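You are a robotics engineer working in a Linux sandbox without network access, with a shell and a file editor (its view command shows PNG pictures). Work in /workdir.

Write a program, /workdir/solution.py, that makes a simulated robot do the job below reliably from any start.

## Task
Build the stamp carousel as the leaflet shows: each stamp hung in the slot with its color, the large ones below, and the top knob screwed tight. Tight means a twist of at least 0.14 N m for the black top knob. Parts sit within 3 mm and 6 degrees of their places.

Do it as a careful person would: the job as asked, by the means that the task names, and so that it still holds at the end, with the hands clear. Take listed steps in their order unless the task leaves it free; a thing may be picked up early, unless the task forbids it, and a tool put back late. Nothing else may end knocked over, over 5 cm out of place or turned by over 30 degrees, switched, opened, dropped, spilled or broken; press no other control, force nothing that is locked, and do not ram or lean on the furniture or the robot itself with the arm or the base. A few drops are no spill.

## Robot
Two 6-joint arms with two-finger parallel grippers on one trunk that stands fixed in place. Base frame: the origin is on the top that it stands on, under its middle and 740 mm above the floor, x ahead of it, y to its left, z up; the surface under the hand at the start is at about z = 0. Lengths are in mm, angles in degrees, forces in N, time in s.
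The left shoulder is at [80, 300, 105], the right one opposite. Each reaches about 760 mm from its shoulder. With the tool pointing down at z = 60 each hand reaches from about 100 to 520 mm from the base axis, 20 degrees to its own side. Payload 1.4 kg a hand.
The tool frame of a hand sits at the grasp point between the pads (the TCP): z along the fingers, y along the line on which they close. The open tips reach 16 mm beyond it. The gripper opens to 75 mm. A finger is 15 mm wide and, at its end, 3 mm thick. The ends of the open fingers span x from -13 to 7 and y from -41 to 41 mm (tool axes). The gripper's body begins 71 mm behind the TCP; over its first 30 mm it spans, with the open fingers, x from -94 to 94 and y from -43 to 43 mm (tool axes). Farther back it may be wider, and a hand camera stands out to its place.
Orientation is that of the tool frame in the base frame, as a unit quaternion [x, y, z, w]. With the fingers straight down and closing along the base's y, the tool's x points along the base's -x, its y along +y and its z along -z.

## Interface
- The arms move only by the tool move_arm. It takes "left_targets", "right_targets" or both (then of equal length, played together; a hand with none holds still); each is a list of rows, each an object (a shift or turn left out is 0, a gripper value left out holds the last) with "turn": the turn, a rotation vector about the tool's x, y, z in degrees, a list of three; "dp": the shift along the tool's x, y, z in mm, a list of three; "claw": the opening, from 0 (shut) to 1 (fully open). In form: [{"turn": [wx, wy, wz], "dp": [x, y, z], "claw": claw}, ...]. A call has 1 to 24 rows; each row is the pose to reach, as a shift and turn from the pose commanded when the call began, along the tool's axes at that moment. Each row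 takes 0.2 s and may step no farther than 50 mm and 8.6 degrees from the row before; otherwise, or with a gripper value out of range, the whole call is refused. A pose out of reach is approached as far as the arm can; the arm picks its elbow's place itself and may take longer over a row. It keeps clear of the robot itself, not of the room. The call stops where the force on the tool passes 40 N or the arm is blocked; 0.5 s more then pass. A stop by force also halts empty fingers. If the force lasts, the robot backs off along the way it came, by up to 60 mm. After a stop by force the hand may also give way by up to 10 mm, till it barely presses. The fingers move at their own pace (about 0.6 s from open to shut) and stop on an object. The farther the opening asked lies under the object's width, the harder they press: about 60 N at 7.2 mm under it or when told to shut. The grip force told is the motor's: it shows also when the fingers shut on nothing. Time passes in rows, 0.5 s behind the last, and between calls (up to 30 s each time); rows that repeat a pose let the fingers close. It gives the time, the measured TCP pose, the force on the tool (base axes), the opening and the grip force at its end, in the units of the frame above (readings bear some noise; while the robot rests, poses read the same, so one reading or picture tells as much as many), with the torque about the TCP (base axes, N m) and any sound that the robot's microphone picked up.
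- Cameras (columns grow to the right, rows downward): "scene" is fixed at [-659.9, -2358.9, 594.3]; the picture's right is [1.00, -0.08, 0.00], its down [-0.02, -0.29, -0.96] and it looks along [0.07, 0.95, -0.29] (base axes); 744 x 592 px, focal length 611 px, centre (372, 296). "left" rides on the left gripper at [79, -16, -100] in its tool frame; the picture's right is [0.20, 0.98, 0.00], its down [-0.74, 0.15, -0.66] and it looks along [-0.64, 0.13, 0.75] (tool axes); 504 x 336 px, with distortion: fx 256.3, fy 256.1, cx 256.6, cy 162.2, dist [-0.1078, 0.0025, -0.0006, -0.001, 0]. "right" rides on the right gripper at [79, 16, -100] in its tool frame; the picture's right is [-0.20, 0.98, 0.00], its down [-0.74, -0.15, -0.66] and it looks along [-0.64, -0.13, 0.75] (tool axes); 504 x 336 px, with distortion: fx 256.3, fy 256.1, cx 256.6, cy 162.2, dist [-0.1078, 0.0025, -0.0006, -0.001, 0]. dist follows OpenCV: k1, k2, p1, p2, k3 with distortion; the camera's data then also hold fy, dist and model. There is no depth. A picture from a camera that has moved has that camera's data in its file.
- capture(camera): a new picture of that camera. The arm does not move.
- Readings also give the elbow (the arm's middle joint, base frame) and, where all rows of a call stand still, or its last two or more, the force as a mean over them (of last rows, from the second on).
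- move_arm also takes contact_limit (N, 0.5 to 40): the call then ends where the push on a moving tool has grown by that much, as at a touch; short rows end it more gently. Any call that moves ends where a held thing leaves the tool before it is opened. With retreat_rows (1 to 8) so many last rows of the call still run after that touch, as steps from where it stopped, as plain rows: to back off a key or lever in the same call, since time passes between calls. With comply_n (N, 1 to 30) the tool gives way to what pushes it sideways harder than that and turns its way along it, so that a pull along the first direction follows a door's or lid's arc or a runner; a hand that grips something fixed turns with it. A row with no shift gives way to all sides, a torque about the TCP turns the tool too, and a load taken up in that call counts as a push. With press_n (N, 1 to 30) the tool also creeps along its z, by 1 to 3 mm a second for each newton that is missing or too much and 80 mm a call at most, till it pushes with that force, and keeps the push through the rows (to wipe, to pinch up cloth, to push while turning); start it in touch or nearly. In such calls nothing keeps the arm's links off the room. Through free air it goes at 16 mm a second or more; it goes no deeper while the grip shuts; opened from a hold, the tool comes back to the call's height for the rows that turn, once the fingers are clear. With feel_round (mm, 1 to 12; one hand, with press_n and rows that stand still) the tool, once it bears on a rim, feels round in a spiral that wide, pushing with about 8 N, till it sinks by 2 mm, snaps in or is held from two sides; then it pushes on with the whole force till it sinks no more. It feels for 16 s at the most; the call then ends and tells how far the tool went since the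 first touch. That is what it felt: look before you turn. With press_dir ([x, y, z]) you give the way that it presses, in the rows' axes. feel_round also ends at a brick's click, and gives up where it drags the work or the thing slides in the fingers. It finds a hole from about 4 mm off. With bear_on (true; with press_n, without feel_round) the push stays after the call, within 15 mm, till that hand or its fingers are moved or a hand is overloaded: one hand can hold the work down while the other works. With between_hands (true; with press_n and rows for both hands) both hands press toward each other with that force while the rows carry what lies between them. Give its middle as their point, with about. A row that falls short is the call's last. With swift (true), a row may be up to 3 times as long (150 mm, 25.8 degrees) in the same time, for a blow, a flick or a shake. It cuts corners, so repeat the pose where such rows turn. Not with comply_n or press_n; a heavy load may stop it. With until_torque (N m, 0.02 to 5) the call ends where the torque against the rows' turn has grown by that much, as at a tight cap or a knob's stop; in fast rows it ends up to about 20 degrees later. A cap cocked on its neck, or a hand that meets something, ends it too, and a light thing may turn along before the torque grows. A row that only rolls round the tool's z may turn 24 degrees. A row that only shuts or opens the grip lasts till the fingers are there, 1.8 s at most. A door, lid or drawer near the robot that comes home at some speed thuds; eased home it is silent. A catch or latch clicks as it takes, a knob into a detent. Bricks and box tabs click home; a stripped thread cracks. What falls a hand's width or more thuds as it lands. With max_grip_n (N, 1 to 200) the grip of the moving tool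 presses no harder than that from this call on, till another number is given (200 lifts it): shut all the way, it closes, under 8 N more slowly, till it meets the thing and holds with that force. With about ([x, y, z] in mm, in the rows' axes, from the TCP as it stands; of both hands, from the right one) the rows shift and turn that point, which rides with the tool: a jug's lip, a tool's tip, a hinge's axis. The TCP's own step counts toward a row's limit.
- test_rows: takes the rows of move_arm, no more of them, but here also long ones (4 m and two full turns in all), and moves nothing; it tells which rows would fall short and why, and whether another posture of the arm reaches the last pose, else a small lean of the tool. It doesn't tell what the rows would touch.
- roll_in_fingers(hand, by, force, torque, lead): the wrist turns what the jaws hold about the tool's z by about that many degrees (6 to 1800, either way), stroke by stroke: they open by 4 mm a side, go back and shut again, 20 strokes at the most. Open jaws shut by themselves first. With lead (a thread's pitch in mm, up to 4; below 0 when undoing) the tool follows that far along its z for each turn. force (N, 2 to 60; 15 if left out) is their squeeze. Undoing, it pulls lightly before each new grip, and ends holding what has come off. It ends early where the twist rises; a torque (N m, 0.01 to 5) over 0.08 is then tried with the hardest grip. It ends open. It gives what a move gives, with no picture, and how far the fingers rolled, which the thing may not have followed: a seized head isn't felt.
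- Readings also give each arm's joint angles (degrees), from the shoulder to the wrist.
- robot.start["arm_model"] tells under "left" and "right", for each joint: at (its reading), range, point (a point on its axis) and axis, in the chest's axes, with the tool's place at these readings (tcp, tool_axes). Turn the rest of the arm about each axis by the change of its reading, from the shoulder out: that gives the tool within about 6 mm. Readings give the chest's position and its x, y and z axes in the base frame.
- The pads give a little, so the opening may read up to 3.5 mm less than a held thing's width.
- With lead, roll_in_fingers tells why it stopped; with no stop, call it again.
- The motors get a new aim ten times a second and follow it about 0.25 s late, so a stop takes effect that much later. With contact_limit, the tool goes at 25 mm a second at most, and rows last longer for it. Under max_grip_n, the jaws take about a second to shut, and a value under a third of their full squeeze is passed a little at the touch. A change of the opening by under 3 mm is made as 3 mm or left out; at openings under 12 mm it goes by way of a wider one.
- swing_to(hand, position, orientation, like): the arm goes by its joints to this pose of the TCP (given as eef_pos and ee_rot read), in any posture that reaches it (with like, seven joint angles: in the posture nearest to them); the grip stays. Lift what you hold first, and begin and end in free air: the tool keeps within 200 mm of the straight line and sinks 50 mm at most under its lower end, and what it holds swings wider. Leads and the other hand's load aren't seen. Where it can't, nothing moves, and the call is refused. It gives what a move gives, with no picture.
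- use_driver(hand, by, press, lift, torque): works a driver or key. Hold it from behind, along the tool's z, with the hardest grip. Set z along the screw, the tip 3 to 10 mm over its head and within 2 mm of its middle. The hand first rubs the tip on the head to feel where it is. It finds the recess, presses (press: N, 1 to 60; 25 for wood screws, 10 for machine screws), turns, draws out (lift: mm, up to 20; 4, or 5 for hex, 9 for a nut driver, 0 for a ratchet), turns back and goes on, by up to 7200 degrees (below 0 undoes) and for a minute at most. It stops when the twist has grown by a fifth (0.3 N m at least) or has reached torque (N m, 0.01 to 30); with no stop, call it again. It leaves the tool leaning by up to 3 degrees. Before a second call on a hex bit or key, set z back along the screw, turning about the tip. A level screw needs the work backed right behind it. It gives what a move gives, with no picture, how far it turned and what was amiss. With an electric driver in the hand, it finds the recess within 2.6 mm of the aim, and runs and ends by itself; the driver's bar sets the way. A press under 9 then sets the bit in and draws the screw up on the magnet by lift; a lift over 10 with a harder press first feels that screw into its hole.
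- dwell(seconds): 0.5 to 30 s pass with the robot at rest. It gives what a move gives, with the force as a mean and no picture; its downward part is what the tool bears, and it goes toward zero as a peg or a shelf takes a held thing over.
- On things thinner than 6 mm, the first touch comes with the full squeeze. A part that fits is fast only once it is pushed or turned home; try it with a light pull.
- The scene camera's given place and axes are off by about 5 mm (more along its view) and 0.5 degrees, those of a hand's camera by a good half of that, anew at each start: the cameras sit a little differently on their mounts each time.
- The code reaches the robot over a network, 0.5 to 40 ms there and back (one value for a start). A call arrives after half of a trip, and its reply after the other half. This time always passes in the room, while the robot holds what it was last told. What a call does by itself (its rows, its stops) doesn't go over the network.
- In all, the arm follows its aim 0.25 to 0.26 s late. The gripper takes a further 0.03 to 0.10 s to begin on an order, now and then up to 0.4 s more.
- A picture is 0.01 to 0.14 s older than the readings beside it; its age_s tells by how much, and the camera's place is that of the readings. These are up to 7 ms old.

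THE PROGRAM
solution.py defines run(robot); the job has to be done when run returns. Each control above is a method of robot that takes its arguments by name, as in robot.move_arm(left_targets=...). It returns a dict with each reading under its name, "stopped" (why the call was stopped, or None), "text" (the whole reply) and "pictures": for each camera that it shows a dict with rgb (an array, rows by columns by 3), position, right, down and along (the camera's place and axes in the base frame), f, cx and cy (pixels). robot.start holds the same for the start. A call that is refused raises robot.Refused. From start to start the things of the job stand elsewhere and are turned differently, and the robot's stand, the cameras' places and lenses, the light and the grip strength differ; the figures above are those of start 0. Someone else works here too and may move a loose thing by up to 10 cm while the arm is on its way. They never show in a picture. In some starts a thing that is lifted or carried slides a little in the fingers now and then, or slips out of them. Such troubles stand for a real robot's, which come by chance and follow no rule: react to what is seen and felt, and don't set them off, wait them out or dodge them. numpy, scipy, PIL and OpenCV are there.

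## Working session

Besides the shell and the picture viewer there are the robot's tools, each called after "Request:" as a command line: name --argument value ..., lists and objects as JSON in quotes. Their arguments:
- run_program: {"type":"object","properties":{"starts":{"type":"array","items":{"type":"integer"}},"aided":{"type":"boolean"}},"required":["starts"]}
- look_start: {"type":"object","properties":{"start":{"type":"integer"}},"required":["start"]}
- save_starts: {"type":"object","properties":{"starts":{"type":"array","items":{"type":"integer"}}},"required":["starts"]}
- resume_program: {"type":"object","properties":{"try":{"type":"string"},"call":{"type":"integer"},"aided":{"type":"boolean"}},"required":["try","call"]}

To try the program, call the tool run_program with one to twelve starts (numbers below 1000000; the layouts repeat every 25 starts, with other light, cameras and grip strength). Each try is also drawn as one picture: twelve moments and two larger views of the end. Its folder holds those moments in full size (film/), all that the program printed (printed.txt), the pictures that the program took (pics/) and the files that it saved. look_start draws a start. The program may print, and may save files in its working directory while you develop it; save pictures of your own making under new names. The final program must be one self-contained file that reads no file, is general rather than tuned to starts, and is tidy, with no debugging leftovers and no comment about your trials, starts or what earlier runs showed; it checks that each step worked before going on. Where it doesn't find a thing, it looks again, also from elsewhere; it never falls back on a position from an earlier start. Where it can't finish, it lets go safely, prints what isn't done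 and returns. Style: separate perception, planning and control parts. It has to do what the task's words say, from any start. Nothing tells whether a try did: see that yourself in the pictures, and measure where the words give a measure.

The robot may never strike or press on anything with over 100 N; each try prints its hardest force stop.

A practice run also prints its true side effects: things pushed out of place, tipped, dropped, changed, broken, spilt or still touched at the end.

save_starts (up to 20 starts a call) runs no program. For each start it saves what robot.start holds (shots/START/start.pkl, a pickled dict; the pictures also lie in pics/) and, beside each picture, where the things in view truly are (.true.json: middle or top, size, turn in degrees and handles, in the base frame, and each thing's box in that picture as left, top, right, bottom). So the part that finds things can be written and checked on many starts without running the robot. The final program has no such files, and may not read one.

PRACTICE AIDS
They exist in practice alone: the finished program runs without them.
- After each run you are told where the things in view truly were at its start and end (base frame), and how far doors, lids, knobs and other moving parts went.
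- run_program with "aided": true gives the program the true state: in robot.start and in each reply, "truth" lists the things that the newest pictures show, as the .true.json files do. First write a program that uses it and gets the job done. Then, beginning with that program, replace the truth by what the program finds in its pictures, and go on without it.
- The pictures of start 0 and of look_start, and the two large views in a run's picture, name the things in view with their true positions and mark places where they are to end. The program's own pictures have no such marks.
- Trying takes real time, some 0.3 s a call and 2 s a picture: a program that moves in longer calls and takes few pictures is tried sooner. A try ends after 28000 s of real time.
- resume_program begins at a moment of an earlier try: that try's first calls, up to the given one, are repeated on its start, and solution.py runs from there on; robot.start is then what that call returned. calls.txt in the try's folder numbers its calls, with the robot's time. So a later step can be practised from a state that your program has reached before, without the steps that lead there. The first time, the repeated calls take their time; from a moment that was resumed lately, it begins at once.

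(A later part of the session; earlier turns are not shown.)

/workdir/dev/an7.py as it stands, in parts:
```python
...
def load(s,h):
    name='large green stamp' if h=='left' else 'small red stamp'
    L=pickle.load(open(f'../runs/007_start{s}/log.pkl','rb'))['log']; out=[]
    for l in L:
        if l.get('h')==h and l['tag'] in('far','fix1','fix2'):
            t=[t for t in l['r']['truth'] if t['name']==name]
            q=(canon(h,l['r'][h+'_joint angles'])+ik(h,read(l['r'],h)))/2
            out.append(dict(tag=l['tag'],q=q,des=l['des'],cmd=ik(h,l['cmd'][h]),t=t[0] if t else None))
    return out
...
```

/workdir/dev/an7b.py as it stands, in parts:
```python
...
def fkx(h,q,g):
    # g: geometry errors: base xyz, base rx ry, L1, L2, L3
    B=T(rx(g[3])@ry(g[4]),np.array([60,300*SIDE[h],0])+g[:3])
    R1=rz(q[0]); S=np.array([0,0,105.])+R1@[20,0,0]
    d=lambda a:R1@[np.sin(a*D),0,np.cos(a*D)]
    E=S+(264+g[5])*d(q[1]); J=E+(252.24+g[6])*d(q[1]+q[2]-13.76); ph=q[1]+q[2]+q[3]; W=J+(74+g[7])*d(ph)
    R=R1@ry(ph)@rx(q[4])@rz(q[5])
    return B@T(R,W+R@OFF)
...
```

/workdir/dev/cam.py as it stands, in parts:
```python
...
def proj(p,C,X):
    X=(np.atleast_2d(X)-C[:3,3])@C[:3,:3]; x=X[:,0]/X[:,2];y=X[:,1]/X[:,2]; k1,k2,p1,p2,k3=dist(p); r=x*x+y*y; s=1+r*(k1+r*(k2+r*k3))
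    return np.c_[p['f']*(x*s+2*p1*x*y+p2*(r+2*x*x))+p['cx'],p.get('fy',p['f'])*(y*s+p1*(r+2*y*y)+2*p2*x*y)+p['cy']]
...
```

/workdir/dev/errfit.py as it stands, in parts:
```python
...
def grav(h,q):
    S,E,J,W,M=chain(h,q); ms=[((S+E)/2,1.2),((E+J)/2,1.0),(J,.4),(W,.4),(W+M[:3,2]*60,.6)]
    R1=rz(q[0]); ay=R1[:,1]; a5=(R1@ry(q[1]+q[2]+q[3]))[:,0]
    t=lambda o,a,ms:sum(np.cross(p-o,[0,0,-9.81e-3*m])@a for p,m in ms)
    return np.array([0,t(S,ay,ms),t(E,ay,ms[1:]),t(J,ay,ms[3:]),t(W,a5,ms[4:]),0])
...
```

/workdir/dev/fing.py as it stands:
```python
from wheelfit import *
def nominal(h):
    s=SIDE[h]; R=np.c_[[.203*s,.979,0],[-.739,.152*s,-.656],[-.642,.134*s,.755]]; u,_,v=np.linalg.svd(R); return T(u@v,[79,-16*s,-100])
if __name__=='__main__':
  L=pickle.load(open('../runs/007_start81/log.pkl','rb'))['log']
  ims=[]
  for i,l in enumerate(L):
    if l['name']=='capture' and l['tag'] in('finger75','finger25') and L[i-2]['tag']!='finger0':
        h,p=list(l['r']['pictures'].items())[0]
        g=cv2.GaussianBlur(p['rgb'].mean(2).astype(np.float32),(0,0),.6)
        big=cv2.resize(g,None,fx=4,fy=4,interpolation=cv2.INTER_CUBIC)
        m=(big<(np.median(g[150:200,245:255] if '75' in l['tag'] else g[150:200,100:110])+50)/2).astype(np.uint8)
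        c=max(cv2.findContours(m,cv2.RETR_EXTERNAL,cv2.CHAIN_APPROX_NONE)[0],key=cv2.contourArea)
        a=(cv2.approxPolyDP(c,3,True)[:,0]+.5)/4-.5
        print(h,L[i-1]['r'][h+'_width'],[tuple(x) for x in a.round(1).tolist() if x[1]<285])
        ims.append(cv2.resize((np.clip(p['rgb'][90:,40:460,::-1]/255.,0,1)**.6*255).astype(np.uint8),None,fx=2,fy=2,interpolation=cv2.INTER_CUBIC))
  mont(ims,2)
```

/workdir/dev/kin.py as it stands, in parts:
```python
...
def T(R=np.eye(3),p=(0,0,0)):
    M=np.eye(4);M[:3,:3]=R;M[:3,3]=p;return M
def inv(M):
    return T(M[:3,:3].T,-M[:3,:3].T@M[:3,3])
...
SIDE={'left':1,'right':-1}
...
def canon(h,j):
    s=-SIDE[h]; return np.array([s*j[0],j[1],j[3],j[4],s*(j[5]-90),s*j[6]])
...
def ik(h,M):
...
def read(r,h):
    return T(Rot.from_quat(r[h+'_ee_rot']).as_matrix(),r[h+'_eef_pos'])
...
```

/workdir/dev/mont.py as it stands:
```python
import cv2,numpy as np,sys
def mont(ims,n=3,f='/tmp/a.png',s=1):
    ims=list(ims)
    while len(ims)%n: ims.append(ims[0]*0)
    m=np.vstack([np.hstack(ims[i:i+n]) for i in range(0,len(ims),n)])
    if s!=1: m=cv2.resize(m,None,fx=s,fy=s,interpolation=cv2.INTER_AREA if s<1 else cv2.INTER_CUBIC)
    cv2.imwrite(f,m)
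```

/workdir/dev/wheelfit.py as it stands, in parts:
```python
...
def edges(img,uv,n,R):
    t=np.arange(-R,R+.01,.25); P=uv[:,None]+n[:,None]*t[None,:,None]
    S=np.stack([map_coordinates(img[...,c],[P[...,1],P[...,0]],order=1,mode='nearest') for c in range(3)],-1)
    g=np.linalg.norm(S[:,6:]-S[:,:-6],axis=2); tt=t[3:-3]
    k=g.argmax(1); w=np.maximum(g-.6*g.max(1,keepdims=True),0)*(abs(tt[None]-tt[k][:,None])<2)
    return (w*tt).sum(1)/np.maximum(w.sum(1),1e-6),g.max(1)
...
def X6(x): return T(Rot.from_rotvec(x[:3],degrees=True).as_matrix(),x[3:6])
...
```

View /tmp/a.png

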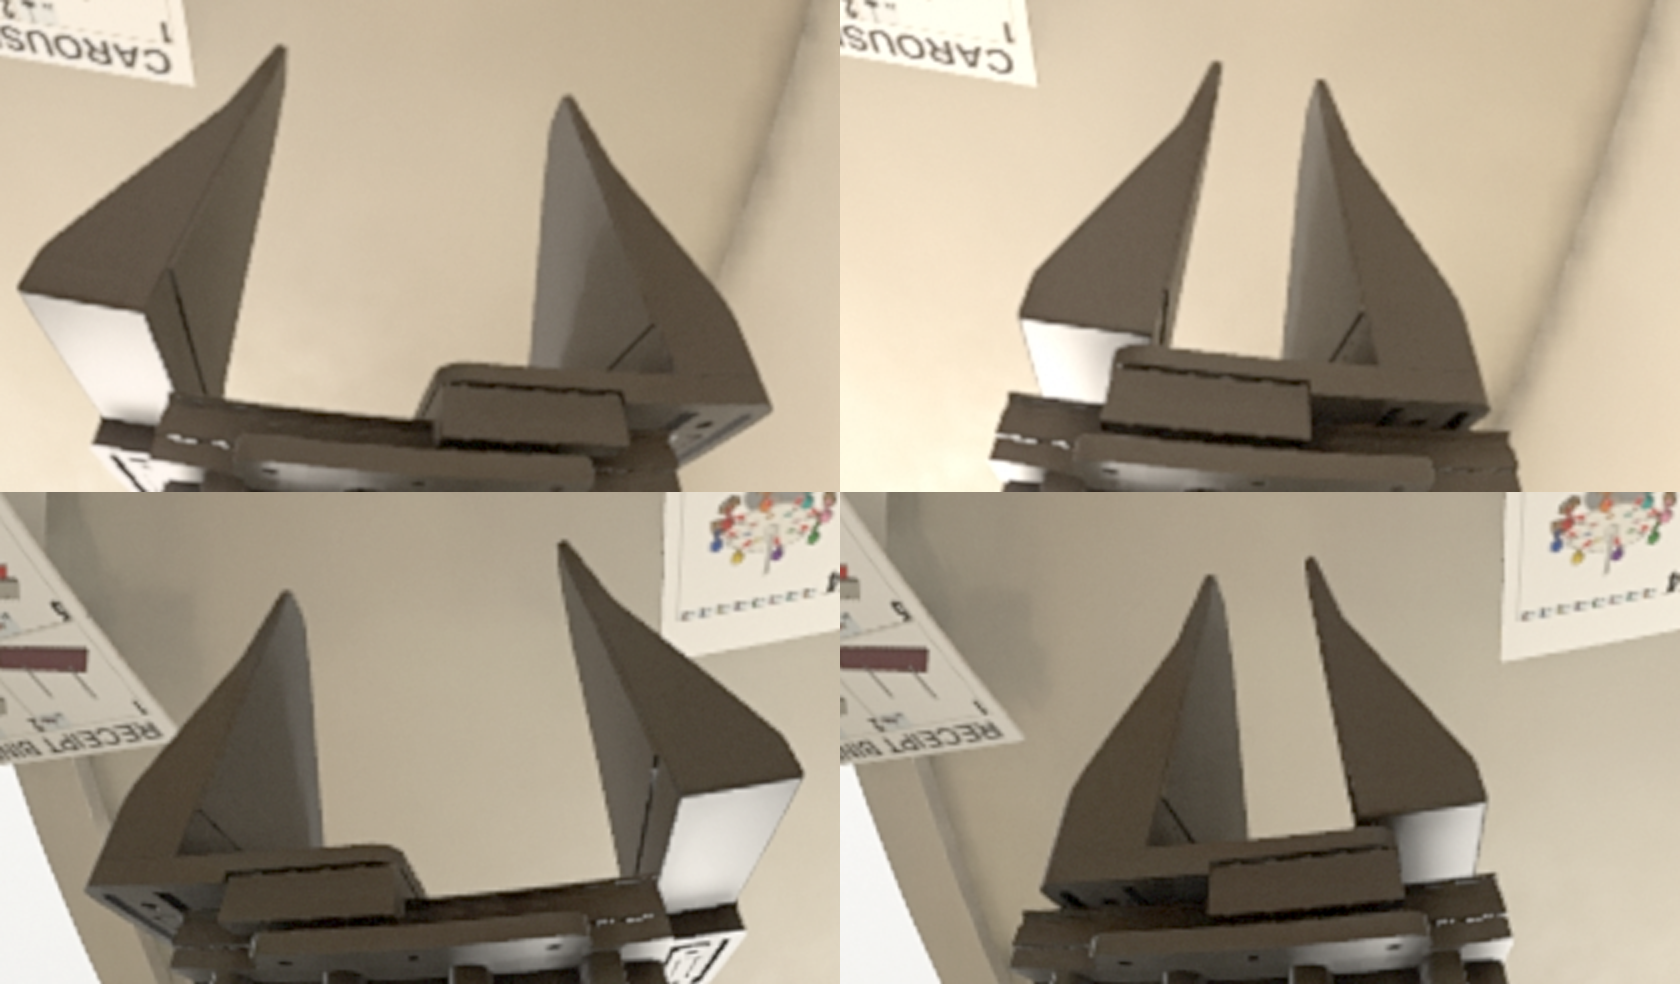

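```bash
cd /workdir/dev; cat > fing2.py <<'E'
from fing import *
import glob
# outline polylines (left hand, start 81 pixels at 75 and 25)
A75=[(48.4,232.6),(61,212.5),(149.9,143.9),(177.5,112.5),(182.5,113),(181.6,136.9),(151.6,281.9)]
A25=[(129.4,248.9),(137.1,224.9),(208.4,151.6),(225,120.8),(230.3,121),(228,142),(201,285)]
B75=[(304,270),(310.4,190.9),(315,151),(321,137.5),(326,137.6),(347.9,173.6),(396.9,230.1),(423,278)]
B25=[(260,262),(267.4,183),(272.4,143),(277.5,129.5),(282,129.5),(297.4,164.9),(345,232),(364,287)]
p0=pickle.load(open('../shots/0/start.pkl','rb'))['pictures']['left']; N=nominal('left')
def tri(a,b,s):
    d1,d2=ray(p0,N,[a])[0],ray(p0,N,[b])[0]
    t=np.linalg.lstsq(np.c_[d1,-d2],np.array([0,s*25.,0]),rcond=None)[0]; return N[:3,3]+d1*t[0]-[0,s*37.5,0]
F=[np.array([tri(a,b,-1) for a,b in zip(A75,A25)]),np.array([tri(a,b,1) for a,b in zip(B75,B25)])]
V=[];keys=[]
for s in (6,31,56,81):
    L=pickle.load(open(f'../runs/007_start{s}/log.pkl','rb'))['log']
    for i,l in enumerate(L):
        if l['name']=='capture' and l['tag'] in('finger75','finger50','finger25'):
            h,p=list(l['r']['pictures'].items())[0]
            if (s,h) not in keys: keys.append((s,h))
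            V.append(dict(p=p,h=h,w=L[i-1]['r'][h+'_width'],k=keys.index((s,h))))
for f in sorted(glob.glob('../shots/*/start.pkl')):
    d=pickle.load(open(f,'rb'))
    for h in SIDE:
        if int(f.split('/')[2]) in(6,31): continue
        keys.append((f,h)); V.append(dict(p=d['pictures'][h],h=h,w=d[h+'_width'],k=len(keys)-1))
def samp(F,w,h):
    P=[];Tn=[]
    for f,s in zip(F,(-1,1)):
        for a,b in zip(f,f[1:]):
            n=CNT[len(P)] if False else None
    for f,s,cn in zip(F,(-1,1),CNT):
        for a,b,n in zip(f,f[1:],cn):
            t=((np.arange(n)+.5)/n)[:,None]; P.append(a+(b-a)*t+[0,s*w/2,0]); Tn.append(np.tile((b-a)/np.linalg.norm(b-a),(n,1)))
    m=[1,SIDE[h],1]; return np.concatenate(P)*m,np.concatenate(Tn)*m
CNT=[[4,14,10,2,8,14],[10,8,5,2,10,12,6]]
X=np.zeros((len(keys),6)); 
def camof(v,x): return nominal(v['h'])@X6(x)
for it,R in enumerate([9,7,5,4,3,2.5,2.5]):
    for v in V:
        P,Tn=samp(F,v['w'],v['h']); C=camof(v,X[v['k']]); uv=proj(v['p'],C,P); t=proj(v['p'],C,P+.1*Tn)-uv; n=np.c_[t[:,1],-t[:,0]]/np.linalg.norm(t,axis=1)[:,None]
        d,g=edges(v['p']['rgb'].astype(float),uv,n,R); v['m']=((g>12)&(uv[:,1]<255),uv+n*d[:,None],n)
    F0=np.concatenate(F).ravel(); nf=len(F0)
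    def r1(v,f,x):
        f=f.reshape(-1,3); ok,m,n=v['m']; return ((proj(v['p'],camof(v,x),samp([f[:7],f[7:]],v['w'],v['h'])[0])-m)*n).sum(1)[ok]
    H=np.zeros((nf+X.size,)*2); b=np.zeros(len(H)); allr=[]
    for v in V:
        x=X[v['k']]; r=r1(v,F0,x); allr.append(r)
        J=np.stack([(r1(v,F0+1e-3*e,x)-r)/1e-3 for e in np.eye(nf)]+[(r1(v,F0,x+1e-3*e)-r)/1e-3 for e in np.eye(6)],1)
        c=[3,2,1,.6,.4,.3,.3][it]; w=1/(1+(r/c)**2)/.25; ix=np.r_[np.arange(nf),nf+6*v['k']+np.arange(6)]
        H[np.ix_(ix,ix)]+=J.T@(J*w[:,None]); b[ix]-=J.T@(w*r)
    pr=np.r_[np.ones(nf)*(1e4 if it<2 else .5),np.tile(1/np.array([.3,.3,.3,2,2,2])**2,len(X))]
    dx=np.linalg.solve(H+np.diag(pr),b-pr*np.r_[np.zeros(nf),X.ravel()])
    f=(F0+dx[:nf]).reshape(-1,3); F=[f[:7],f[7:]]; X+=dx[nf:].reshape(-1,6)
    print(np.median(abs(np.concatenate(allr))))
print(F[0],F[1],sep='\n'); print(X.mean(0),X.std(0)); 
for k,x in list(zip(keys,X))[:8]: print(k,x,(nominal(k[1])@X6(x))[:3,3])
pickle.dump((F,dict(zip(keys,X))),open('fing.pkl','wb'))
E
python3 fing2.py
```

```text
4.137496842220346
0.6443484462060757
0.3707918940556235
0.21365626701381601
0.17500141990967674
0.1614062619980538
0.15748979833334975
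[[  7.16 -25.07 -61.59]
 [  7.21 -25.06 -54.45]
 [  7.39  -7.43 -12.38]
 [  7.15  -2.63  15.19]
 [  6.41  -0.14  15.67]
 [ -7.79   0.25  11.65]
 [-57.73  -2.66 -45.06]]
[[-48.21   2.35 -34.41]
 [-16.4    0.31   1.32]
 [ -3.5    0.17  14.99]
 [  6.16   0.64  15.96]
 [  7.42   2.72  15.1 ]
 [  7.51   7.44 -12.02]
 [  7.46  22.62 -48.41]
 [  5.33  25.97 -64.04]]
[-0.    0.1   0.06 -0.08 -0.01 -0.03] [0.19 0.18 0.19 1.38 1.68 3.51]
(6, 'left') [ 0.05  0.27  0.32  0.3   2.69 -3.42] [  79.27  -15.76 -104.34]
(6, 'right') [ 0.06  0.27  0.14 -0.98 -0.4  -4.99] [  82.7    15.77 -103.51]
(31, 'left') [-0.16  0.28  0.24 -1.96 -3.25 -1.77] [ 82.14 -18.65 -99.2 ]
(31, 'right') [ 0.34  0.07  0.21 -0.29 -1.4  -1.04] [ 80.76  16.06 -99.87]
(56, 'left') [-0.15 -0.12  0.18 -0.74  0.3  -0.75] [  79.11  -16.78 -100.77]
(56, 'right') [ 0.07  0.08  0.25 -3.23  0.   -5.  ] [  82.86   13.51 -103.78]
(81, 'left') [-0.17 -0.04 -0.05  2.31 -0.48 -0.75] [  80.3   -13.91 -100.26]
(81, 'right') [-0.68 -0.65 -0.24  3.11 -3.17  1.08] [ 80.02  19.38 -97.11]
```

```bash
mkdir -p /workdir/src; cd /workdir/src; cat > a_geometry.py <<'E'
import itertools
from dataclasses import dataclass, field

import cv2
import numpy as np
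from scipy.optimize import linear_sum_assignment
from scipy.spatial.transform import Rotation

# ======================================================================================
# Geometry. Lengths are in mm, angles in degrees; poses are 4 x 4 matrices (or stacks).
# ======================================================================================

RAD = np.pi / 180
UP = np.array([0.0, 0.0, 1.0])


def rot(axis, angle):
    """Rotation matrices about the axis 0, 1 or 2, for one angle or an array of them."""
    angle = np.asarray(angle, float) * RAD
    i, j = (axis + 1) % 3, (axis + 2) % 3
    matrix = np.zeros(angle.shape + (3, 3))
    matrix[..., axis, axis] = 1
    matrix[..., i, i] = matrix[..., j, j] = np.cos(angle)
    matrix[..., j, i] = np.sin(angle)
    matrix[..., i, j] = -np.sin(angle)
    return matrix


def frame(rotation=np.eye(3), position=(0.0, 0.0, 0.0)):
    rotation, position = np.asarray(rotation, float), np.asarray(position, float)
    pose = np.zeros(np.broadcast_shapes(rotation.shape[:-2], position.shape[:-1]) + (4, 4))
    pose[..., :3, :3] = rotation
    pose[..., :3, 3] = position
    pose[..., 3, 3] = 1
    return pose


def standing(x, y, z=0.0, yaw=0.0):
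    return frame(rot(2, yaw), np.stack(np.broadcast_arrays(x, y, z), -1))


def inverse(pose):
    back = np.swapaxes(pose[..., :3, :3], -1, -2)
    return frame(back, -(back @ pose[..., :3, 3:])[..., 0])


def apply(pose, points):
    """Points (n x 3) of a pose's frame in the parent frame, for each pose of a stack."""
    return np.asarray(points, float) @ np.swapaxes(pose[..., :3, :3], -1, -2) + pose[..., None, :3, 3]


def shifted(pose, shift):
    return frame(pose[..., :3, :3], pose[..., :3, 3] + shift)


def from_twist(twist):
    """The pose for a shift and a rotation vector, given as six numbers."""
    return frame(Rotation.from_rotvec(twist[3:], degrees=True).as_matrix(), twist[:3])


def to_twist(pose):
    return np.r_[pose[:3, 3], Rotation.from_matrix(pose[:3, :3]).as_rotvec(degrees=True)]


def gap(a, b):
    """Distance and angle between two poses."""
    twist = to_twist(inverse(a) @ b)
    return np.linalg.norm(twist[:3]), np.linalg.norm(twist[3:])


def between(a, b, shares):
    """Poses on the straight way from a to b."""
    twist = to_twist(inverse(a) @ b)
    steps = np.outer(shares, twist)
    return a @ frame(Rotation.from_rotvec(steps[:, 3:], degrees=True).as_matrix(), steps[:, :3])


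def heading(vector):
    return np.arctan2(vector[..., 1], vector[..., 0]) / RAD


def direction(angle):
    return rot(2, angle)[..., 0]


def yaw_of(pose):
    return heading(pose[..., :3, 0])


def lean_of(pose):
    return np.arccos(np.clip(pose[..., 2, 2], -1, 1)) / RAD


def wrap(angle, period=360):
    return (angle + period / 2) % period - period / 2


def unit(vectors):
    return vectors / np.maximum(np.linalg.norm(vectors, axis=-1, keepdims=True), 1e-9)


def circle(radius, z=0.0, count=32, centre=(0.0, 0.0)):
    return direction(np.arange(count) * 360 / count) * radius + [centre[0], centre[1], z]


def box(x, y, z):
    return np.array(list(itertools.product(x, y, z)), float)
E
cat > c_view.py <<'E'


# ======================================================================================
# Perception: pictures, outlines and fitting a shape to a picture
# ======================================================================================

class View:
    """A picture of a hand camera. Points are given in the camera's frame."""

    def __init__(self, picture):
        self.rgb = picture["rgb"].astype(np.float32)
        self.size = np.array(self.rgb.shape[1::-1])
        self.focal = np.array([picture["f"], picture.get("fy", picture["f"])], float)
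        self.centre = np.array([picture["cx"], picture["cy"]], float)
        self.lens = np.array(picture.get("dist", np.zeros(5)), float)
        self.hidden = np.zeros(self.rgb.shape[:2], np.uint8)

    def project(self, points):
        """Pixels of the points; what is far outside the picture stays outside."""
        flat = points[..., :2] / np.maximum(points[..., 2:], 1.0)
        x, y = flat[..., 0], flat[..., 1]
        k1, k2, p1, p2, k3 = self.lens
        r2 = np.minimum(x * x + y * y, 2.6)
        scale = 1 + r2 * (k1 + r2 * (k2 + r2 * k3))
        near = r2 < 2.6
        bent = np.stack([x * scale + near * (2 * p1 * x * y + p2 * (r2 + 2 * x * x)),
                         y * scale + near * (2 * p2 * x * y + p1 * (r2 + 2 * y * y))], -1)
        return np.clip(bent * self.focal + self.centre, -5000, 5000)

    def rays(self, pixels):
        rays = np.concatenate([(pixels - self.centre) / self.focal, np.ones_like(pixels[..., :1])], -1)
        for _ in range(12):
            rays[..., :2] += (pixels - self.project(rays)) / self.focal
        return rays

    def sample(self, pixels, image=None):
        """Colors (or the values of another image of this size) at the pixels."""
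        image = self.rgb if image is None else image
        shape = pixels.shape[:-1] + image.shape[2:]
        count = pixels.size // 2
        grid = np.zeros((count // 256 + 1, 256, 2), np.float32)
        grid.reshape(-1, 2)[:count] = pixels.reshape(-1, 2)
        values = cv2.remap(image, grid, None, cv2.INTER_LINEAR, borderMode=cv2.BORDER_REPLICATE)
        return values.reshape((-1,) + image.shape[2:])[:count].reshape(shape)

    def shows(self, pixels, border=3):
        inside = np.all((pixels >= border) & (pixels < self.size - 1 - border), -1)
        at = np.clip(np.rint(pixels), 0, self.size - 1).astype(int)
        return inside & (self.hidden[at[..., 1], at[..., 0]] == 0)

    def cover(self, mask, points, margin=2):
        """Paints the convex hull of the points into the mask."""
        if points[:, 2].min() > 5:
            hull = cv2.convexHull(np.rint(self.project(points)).astype(np.int32))
            cv2.fillConvexPoly(mask, hull, 1)
            if margin:
                cv2.polylines(mask, [hull], True, 1, 2 * margin)

    def without(self, hulls, margin=2):
        """The same view with these convex things hidden as well."""
        other = copy.copy(self)
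        other.hidden = self.hidden.copy()
        for points in hulls:
            self.cover(other.hidden, points, margin)
        return other


@dataclass
class Outline:
    """Samples of a shape's visible edges: where they are on the shape and in the picture."""
    points: np.ndarray
    pixels: np.ndarray
    normals: np.ndarray
    paints: np.ndarray

    def only(self, keep):
        return Outline(self.points[keep], self.pixels[keep], self.normals[keep], self.paints[keep])


def outline(view, shape, pose, spacing=2.0):
    """The edges of a shape at this pose in the camera's frame; normals point out of the paint."""
    eye = inverse(pose)[:3, 3]
    hulls, parts = [], []
    for solid in shape.solids:
        pixels = view.project(apply(pose, solid.points))
        order = cv2.convexHull(pixels.astype(np.float32), returnPoints=False)[:, 0]
        corners = pixels[order]
        sides = np.roll(corners, -1, 0) - corners
        normals = unit(sides[:, ::-1] * [1, -1])
        hulls.append((corners, normals))
        if solid.paint:
            ends = np.r_[0, np.cumsum(np.linalg.norm(sides, axis=1))]
            count = int(np.clip(ends[-1] / spacing, 12, 160))
            along = np.interp((np.arange(count) + 0.5) / count * ends[-1], ends, np.arange(len(ends)))
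            side = np.minimum(along.astype(int), len(order) - 1)
            first, second = solid.points[order[side]], solid.points[np.roll(order, -1)[side]]
            parts.append((solid, first + (second - first) * (along - side)[:, None], normals[side]))
    for mark in shape.marks:
        seen = np.sum(unit(eye - mark.points) * mark.facing, 1) > 0.12
        points = mark.points[seen]
        step = view.project(apply(pose, points + 0.1 * np.cross(mark.facing, mark.outward)[seen]))
        pixels = view.project(apply(pose, points))
        normals = unit((step - pixels)[:, ::-1] * [1, -1])
        outward = view.project(apply(pose, points + 0.1 * mark.outward[seen])) - pixels
        parts.append((mark, points, normals * np.sign(np.sum(normals * outward, 1))[:, None]))
    kept = []
    for owner, points, normals in parts:
        pixels = view.project(apply(pose, points))
        keep = view.shows(pixels) & (apply(pose, points)[:, 2] > 20)
        for solid, (corners, sides) in zip(shape.solids, hulls):
            if solid is not owner and (solid.paint == owner.paint or solid.may_hide(owner, eye)):
                keep &= (pixels @ sides.T - np.sum(corners * sides, 1)).max(1, initial=-1) > 1.0
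        kept.append((points[keep], pixels[keep], normals[keep], np.full(keep.sum(), owner.paint, object)))
    return Outline(*(np.concatenate(column) for column in zip(*kept)))


def find_edges(view, line, reach):
    """For each sample, the offset along its normal to the nearest clear edge, and its contrast."""
    steps = np.arange(-reach - 1.5, reach + 1.51, 0.5)
    profile = view.sample(line.pixels[:, None] + line.normals[:, None] * steps[:, None])
    slope = np.linalg.norm(profile[:, 2:] - profile[:, :-2], axis=2)
    steps = steps[1:-1]
    peak = np.zeros(slope.shape, bool)
    peak[:, 2:-2] = (slope[:, 2:-2] >= slope[:, 1:-3]) & (slope[:, 2:-2] >= slope[:, 3:-1])
    merit = peak * slope / (slope + 15) * np.exp(-0.5 * (steps / reach) ** 2)
    best = merit.argmax(1)
    contrast = np.where(merit.max(1) > 0, slope[np.arange(len(best)), best], 0)
    weight = np.maximum(slope - 0.55 * contrast[:, None], 0) * (abs(steps - steps[best, None]) <= 1.0)
    return (weight * steps).sum(1) / np.maximum(weight.sum(1), 1e-6), contrast


@dataclass
class Fit:
    """A shape's pose in the camera's frame and how well the picture supports it."""
    pose: np.ndarray
    information: np.ndarray
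    support: float
    samples: int


def fit_shape(view, shape, pose, slack, reaches=(5, 3, 2, 1.5), prior=None):
    """Moves the pose onto the picture's edges.

    slack gives, along and about the shape's axes, how far the prior pose may be off.
    """
    prior = pose if prior is None else prior
    stiffness = np.diag(1 / np.square(slack, dtype=float))
    nudges = [from_twist(0.01 * row) for row in np.eye(6)]
    for reach in reaches:
        line = outline(view, shape, pose)
        if len(line.points) < 10:
            return Fit(pose, np.zeros((6, 6)), 0.0, 0)
        offsets, contrast = find_edges(view, line, reach)
        moved = view.project(apply(pose @ np.array(nudges), line.points))
        jacobian = np.sum((moved - line.pixels) * line.normals, 2).T / 0.01
        trust = contrast ** 2 / (contrast ** 2 + 8.0 ** 2) / 0.5 ** 2
        away, step = to_twist(inverse(prior) @ pose), np.zeros(6)
        for scale in np.geomspace(reach * 0.6, max(0.35, reach * 0.15), 5):
            weight = trust / (1 + ((offsets - jacobian @ step) / scale) ** 2) ** 2
            information = jacobian.T @ (jacobian * weight[:, None])
            step = np.linalg.solve(information + stiffness, jacobian.T @ (weight * offsets) - stiffness @ away)
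        pose = pose @ from_twist(step)
    support = np.mean((abs(offsets - jacobian @ step) < 0.8) & (contrast > 5))
    return Fit(pose, information, support, len(offsets))
E
cat > b_parts.py <<'E'


# ======================================================================================
# The kit. A part's frame is on its axis, in its underside, with z up.
# ======================================================================================

@dataclass
class Solid:
    """A convex piece of a part. One without paint only hides what is behind it."""
    points: np.ndarray
    paint: str

    def may_hide(self, other, eye):
        """Pieces are stacked along z, so the one on the eye's side of their border is in front."""
        low, high = self.points[:, 2].min(), self.points[:, 2].max()
        if low >= other.points[:, 2].max() - 0.01:
            return eye[2] > low
        return high <= other.points[:, 2].min() + 0.01 and eye[2] < high


@dataclass
class Mark:
    """An edge on a face: its points, the way out of its paint and the way the face looks."""
    points: np.ndarray
    outward: np.ndarray
    facing: np.ndarray
    paint: str


@dataclass
class Shape:
    solids: list
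    marks: list = field(default_factory=list)


def turned(paint, *rings, count=32):
    """A convex solid of revolution through the (radius, z) rings."""
    return Solid(np.concatenate([circle(radius, z, count) for radius, z in rings]), paint)


def ring(paint, radius, z, count=16, centre=(0.0, 0.0), facing=UP):
    return Mark(circle(radius, z, count, centre), circle(1, 0, count), np.tile(facing, (count, 1)), paint)
E
sed -i 's/^import itertools/import copy\nimport itertools/' a_geometry.py
cd ../dev; cat > lib.py <<'E'
import glob,pickle,os,sys
import numpy as np
np.set_printoptions(precision=2,suppress=True,linewidth=170)
for _f in sorted(glob.glob('/workdir/src/[a-y]_*.py')): exec(compile(open(_f).read(),_f,'exec'))
from mont import mont
def draw(view,items,box=None,s=4,flip=True):
    im=np.clip((view.rgb[...,::-1]/255)**.8*255,0,255).astype(np.uint8)
    if box is None: x0,y0,w,h=0,0,504,336
    else: x0,y0,w,h=[int(b) for b in box]
    im=cv2.warpAffine(im,np.array([[s,0,-x0*s],[0,s,-y0*s]],float),(int(w*s),int(h*s)),flags=cv2.INTER_CUBIC)
    for shape,pose,col in items:
        for p in outline(view,shape,pose).pixels:
            cv2.circle(im,tuple(np.rint((p-[x0,y0])*s*16).astype(int)),16 if s>2 else 6,col,-1,cv2.LINE_AA,4)
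    return cv2.rotate(im,cv2.ROTATE_180) if flip else im
def around(view,shape,pose,size=330,pad=10):
    p=np.concatenate([view.project(apply(pose,s.points)) for s in shape.solids+shape.marks]); c=(p.min(0)+p.max(0))/2; w=int((p.max(0)-p.min(0)).max()+2*pad)
    return cv2.resize(draw(view,[(shape,pose,(255,255,0))],(c[0]-w/2,c[1]-w/2,w,w),size/w),(size,size))
E
cat > meas.py <<'E'
from lib import *
import kin
from fing import nominal,X6
from an7b import fkx,grav
F,MX=pickle.load(open('fing.pkl','rb'))
CAL={'left':([0.63,-0.24,-0.2,-4.25,1.42,0],[0,.04,.04,.35,.8,0],[-.17,-.01,-.05,-.04,-.15,-.1],[-17.6,.4,1.6,0,-.18,0,0,0]),
     'right':([0.38,1.52,-.3,2.65,1.66,0],[0,.04,.03,.25,.7,0],[-.21,-.11,-.05,-.07,-.13,-.1],[13.3,1.4,-4.6,.36,-2.15,0,0,0])}
def truetool(h,r,cmd):
    q=(kin.canon(h,r[h+'_joint angles'])+kin.ik(h,kin.read(r,h)))/2; o,f,b,g=map(np.array,CAL[h])
    return fkx(h,q+o+f*grav(h,q)+b*np.clip((kin.ik(h,cmd)-q)/[.4,.8,1,1,1,.9],-1,1),g)
def views(run,s):
    L=pickle.load(open(f'../runs/{run}/log.pkl','rb'))['log']; out=[]
    for i,l in enumerate(L):
        if 'left_eef_pos' in l['r']: last=l
        if l['name']=='capture':
            h,p=list(l['r']['pictures'].items())[0]
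            if h=='scene': continue
            v=View(p); mount=nominal(h)@X6(MX[(s,h)]); v.tool=truetool(h,last['r'],last['cmd'][h]); v.pose=v.tool@mount; v.tag=l['tag']; v.h=h; v.truth=l['r'].get('truth')
            w=last['r'][h+'_width']
            for f,sg in zip(F,(-1,1)): v.cover(v.hidden,apply(inverse(mount),(f+[0,sg*w/2,0])*[1,kin.SIDE[h],1]))
            v.hidden[255:,60:440]=1
            out.append(v)
    return out
def shapefit(make,par,free,obs,reaches=(4,3,2,2,1.5,1.5),slack=(3,3,2,.4,.4,3)):
    """obs: list of [view, prior pose]"""
    par=dict(par); poses=[fit_shape(v,make(**par),p,slack,(8,6,4)).pose for v,p in obs]
    for reach in reaches:
        n=len(free); H=np.eye(n+6*len(obs))*0; b=np.zeros(len(H)); H[:n,:n]=np.eye(n)*.5; sup=[]
        for k,((v,pr),pose) in enumerate(zip(obs,poses)):
            line=outline(v,make(**par),pose); off,con=find_edges(v,line,reach)
            J=[]
            base=make(**par); allp=np.concatenate([s.points for s in base.solids+base.marks])
            # shape derivative: move of the two nearest hull vertices that span the sample
            for f in free:
                sh=make(**{**par,f:par[f]+.05}); l2=outline(v,sh,pose,.4) if False else None
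                d=np.zeros(len(off))
                for s0,s1 in zip(base.solids,sh.solids):
                    u0,u1=v.project(apply(pose,s0.points)),v.project(apply(pose,s1.points)); o=cv2.convexHull(u0.astype(np.float32),returnPoints=False)[:,0]
                    for a,c in zip(o,np.roll(o,-1)):
                        e=s0.points[c]-s0.points[a]; t=(line.points-s0.points[a])@e/max(e@e,1e-9); on=(np.linalg.norm(s0.points[a]+t[:,None]*e-line.points,axis=1)<1e-4)&(t>=0)&(t<=1)
                        d[on]=(((u1[a]-u0[a])*(1-t[on,None])+(u1[c]-u0[c])*t[on,None])*line.normals[on]).sum(1)/.05
                for m0,m1 in zip(base.marks,sh.marks):
                    dd=np.linalg.norm(line.points[:,None]-m0.points[None],axis=2); on=dd.min(1)<1e-6; j=dd.argmin(1)[on]
                    d[on]=((v.project(apply(pose,m1.points[j]))-line.pixels[on])*line.normals[on]).sum(1)/.05
                J.append(d)
            for row in np.eye(6): J.append(((v.project(apply(pose@from_twist(.01*row),line.points))-line.pixels)*line.normals).sum(1)/.01)
            J=np.array(J).T; w=con**2/(con**2+64)/.25/(1+(off/max(.5,reach*.4))**2)**2; ix=np.r_[np.arange(n),n+6*k+np.arange(6)]
            H[np.ix_(ix,ix)]+=J.T@(J*w[:,None]); b[ix]+=J.T@(w*off); st=1/np.square(slack,dtype=float); H[ix[n:],ix[n:]]+=st; b[ix[n:]]-=st*to_twist(inverse(pr)@pose); sup.append(np.mean((abs(off)<.8)&(con>5)))
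        dx=np.linalg.solve(H,b)
        for f,d in zip(free,dx): par[f]+=d
        poses=[p@from_twist(dx[n+6*k:n+6*k+6]) for k,p in enumerate(poses)]
    sd=np.sqrt(np.diag(np.linalg.inv(H)))
    print(' '.join(f'{f}={par[f]:.2f}({s:.2f})' for f,s in zip(free,sd))); print('support',np.array(sup)); print('moved',np.array([to_twist(inverse(pr)@p) for (v,pr),p in zip(obs,poses)])[:6])
    return par,poses
def stamp(bl,bw,bh,fr,fz,nr,hz,hr,hz2,tr,top):
    return Shape([Solid(box((-bl,bl),(-bw,bw),(0,bh)),'block'),turned('handle',(fr,bh),(nr,fz)),turned('handle',(nr,fz),(nr,hz)),turned('handle',(hr,hz),(hr,hz2),(tr,top))])
if __name__=='__main__':
    V=views('006_start6',6)
    W=standing(417,412,0,13)
    obs=[(v,inverse(v.pose)@W) for v in V[:8] if v.tag in('stamp0','s2','s3','w1')]
    for s in (6,31,56,81): obs+=[(v,inverse(v.pose)@W) for v in views(f'007_start{s}',s) if v.tag=='pre' and v.h=='left']
    par=dict(bl=19,bw=11,bh=15,fr=7,fz=21,nr=4,hz=44,hr=12,hz2=56,tr=7,top=64)
    par,poses=shapefit(stamp,par,['bw','bh','fr','fz','nr','hz','hr','hz2','tr'],obs)
    mont([around(v,stamp(**par),p,400) for (v,_),p in zip(obs,poses)][:4],4)
E
python3 meas.py
```

```text
bw=10.41(0.03) bh=15.10(0.09) fr=7.21(0.05) fz=20.15(0.39) nr=4.00(0.04) hz=44.58(0.11) hr=11.36(0.04) hz2=58.11(0.14) tr=6.96(0.12)
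support [0.9  0.93 0.86 0.66 0.8  0.7  0.69 0.79]
moved [[-0.42  0.37 -0.83 -0.27 -0.45 -0.31]
 [ 1.8   1.31 -2.69 -0.    0.35 -0.69]
 [ 2.13  1.14 -1.68  0.04 -0.09 -0.15]
 [ 5.7   7.05 -6.35  0.74 -0.1  -0.28]
 [ 1.11  0.24 -2.66 -0.55 -0.07 -0.73]
 [ 1.35  0.58 -2.59 -0.09 -0.2  -1.46]]
```

View /tmp/a.png

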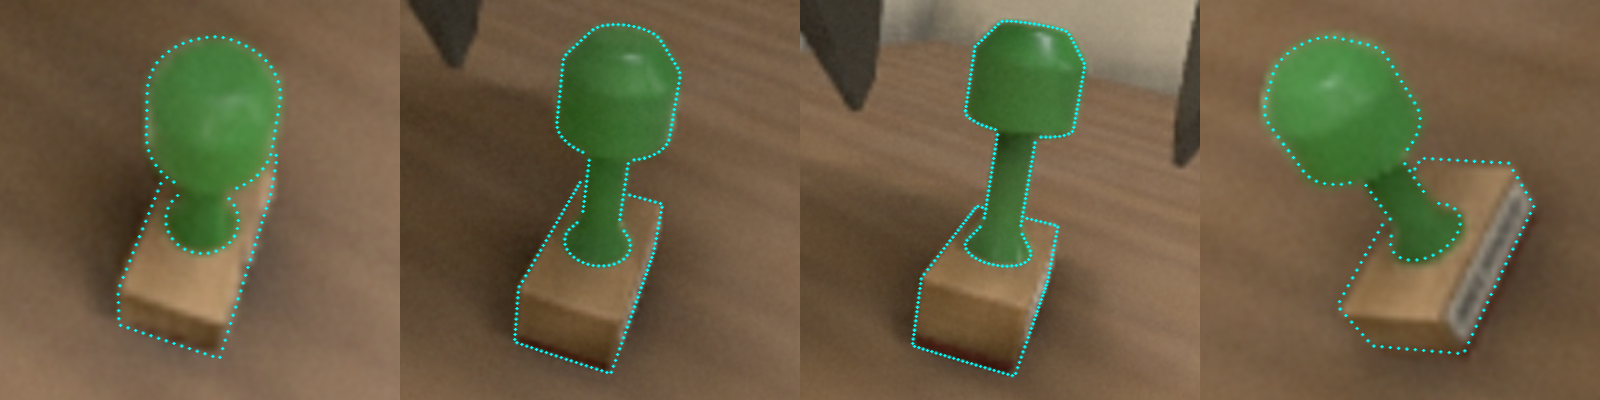

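```bash
cd /workdir; ls; ls runs; wc -l src/*.py dev/*.py; cat src/a_geometry.py src/b_parts.py
```

```text
dev
pics
runs
shots
solution.py
src
start0
002_start1
004_start0
005_start6
006_start6
007_start31
007_start56
007_start6
007_start81
  108 src/a_geometry.py
   42 src/b_parts.py
  164 src/c_view.py
   24 dev/an7.py
   34 dev/an7b.py
    7 dev/an7c.py
   14 dev/cam.py
   64 dev/drv.py
   29 dev/errfit.py
   17 dev/fing.py
   57 dev/fing2.py
   11 dev/gn.py
   44 dev/kin.py
   17 dev/lib.py
   64 dev/meas.py
    7 dev/mont.py
   90 dev/wheelfit.py
  793 total
import copy
import itertools
from dataclasses import dataclass, field

import cv2
import numpy as np
from scipy.optimize import linear_sum_assignment
from scipy.spatial.transform import Rotation

# ======================================================================================
# Geometry. Lengths are in mm, angles in degrees; poses are 4 x 4 matrices (or stacks).
# ======================================================================================

RAD = np.pi / 180
UP = np.array([0.0, 0.0, 1.0])


def rot(axis, angle):
    """Rotation matrices about the axis 0, 1 or 2, for one angle or an array of them."""
    angle = np.asarray(angle, float) * RAD
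    i, j = (axis + 1) % 3, (axis + 2) % 3
    matrix = np.zeros(angle.shape + (3, 3))
    matrix[..., axis, axis] = 1
    matrix[..., i, i] = matrix[..., j, j] = np.cos(angle)
    matrix[..., j, i] = np.sin(angle)
    matrix[..., i, j] = -np.sin(angle)
    return matrix


def frame(rotation=np.eye(3), position=(0.0, 0.0, 0.0)):
    rotation, position = np.asarray(rotation, float), np.asarray(position, float)
    pose = np.zeros(np.broadcast_shapes(rotation.shape[:-2], position.shape[:-1]) + (4, 4))
    pose[..., :3, :3] = rotation
    pose[..., :3, 3] = position
    pose[..., 3, 3] = 1
    return pose


def standing(x, y, z=0.0, yaw=0.0):
    return frame(rot(2, yaw), np.stack(np.broadcast_arrays(x, y, z), -1))


def inverse(pose):
    back = np.swapaxes(pose[..., :3, :3], -1, -2)
    return frame(back, -(back @ pose[..., :3, 3:])[..., 0])


def apply(pose, points):
    """Points (n x 3) of a pose's frame in the parent frame, for each pose of a stack."""
    return np.asarray(points, float) @ np.swapaxes(pose[..., :3, :3], -1, -2) + pose[..., None, :3, 3]


def shifted(pose, shift):
    return frame(pose[..., :3, :3], pose[..., :3, 3] + shift)


def from_twist(twist):
    """The pose for a shift and a rotation vector, given as six numbers."""
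    return frame(Rotation.from_rotvec(twist[3:], degrees=True).as_matrix(), twist[:3])


def to_twist(pose):
    return np.r_[pose[:3, 3], Rotation.from_matrix(pose[:3, :3]).as_rotvec(degrees=True)]


def gap(a, b):
    """Distance and angle between two poses."""
    twist = to_twist(inverse(a) @ b)
    return np.linalg.norm(twist[:3]), np.linalg.norm(twist[3:])


def between(a, b, shares):
    """Poses on the straight way from a to b."""
    twist = to_twist(inverse(a) @ b)
    steps = np.outer(shares, twist)
    return a @ frame(Rotation.from_rotvec(steps[:, 3:], degrees=True).as_matrix(), steps[:, :3])


def heading(vector):
    return np.arctan2(vector[..., 1], vector[..., 0]) / RAD


def direction(angle):
    return rot(2, angle)[..., 0]


def yaw_of(pose):
    return heading(pose[..., :3, 0])


def lean_of(pose):
    return np.arccos(np.clip(pose[..., 2, 2], -1, 1)) / RAD


def wrap(angle, period=360):
    return (angle + period / 2) % period - period / 2


def unit(vectors):
    return vectors / np.maximum(np.linalg.norm(vectors, axis=-1, keepdims=True), 1e-9)


def circle(radius, z=0.0, count=32, centre=(0.0, 0.0)):
    return direction(np.arange(count) * 360 / count) * radius + [centre[0], centre[1], z]


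def box(x, y, z):
    return np.array(list(itertools.product(x, y, z)), float)


# ======================================================================================
# The kit. A part's frame is on its axis, in its underside, with z up.
# ======================================================================================

@dataclass
class Solid:
    """A convex piece of a part. One without paint only hides what is behind it."""
    points: np.ndarray
    paint: str

    def may_hide(self, other, eye):
        """Pieces are stacked along z, so the one on the eye's side of their border is in front."""
        low, high = self.points[:, 2].min(), self.points[:, 2].max()
        if low >= other.points[:, 2].max() - 0.01:
            return eye[2] > low
        return high <= other.points[:, 2].min() + 0.01 and eye[2] < high


@dataclass
class Mark:
    """An edge on a face: its points, the way out of its paint and the way the face looks."""
    points: np.ndarray
    outward: np.ndarray
    facing: np.ndarray
    paint: str


@dataclass
class Shape:
    solids: list
    marks: list = field(default_factory=list)


def turned(paint, *rings, count=32):
    """A convex solid of revolution through the (radius, z) rings."""
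    return Solid(np.concatenate([circle(radius, z, count) for radius, z in rings]), paint)


def ring(paint, radius, z, count=16, centre=(0.0, 0.0), facing=UP):
    return Mark(circle(radius, z, count, centre), circle(1, 0, count), np.tile(facing, (count, 1)), paint)
```

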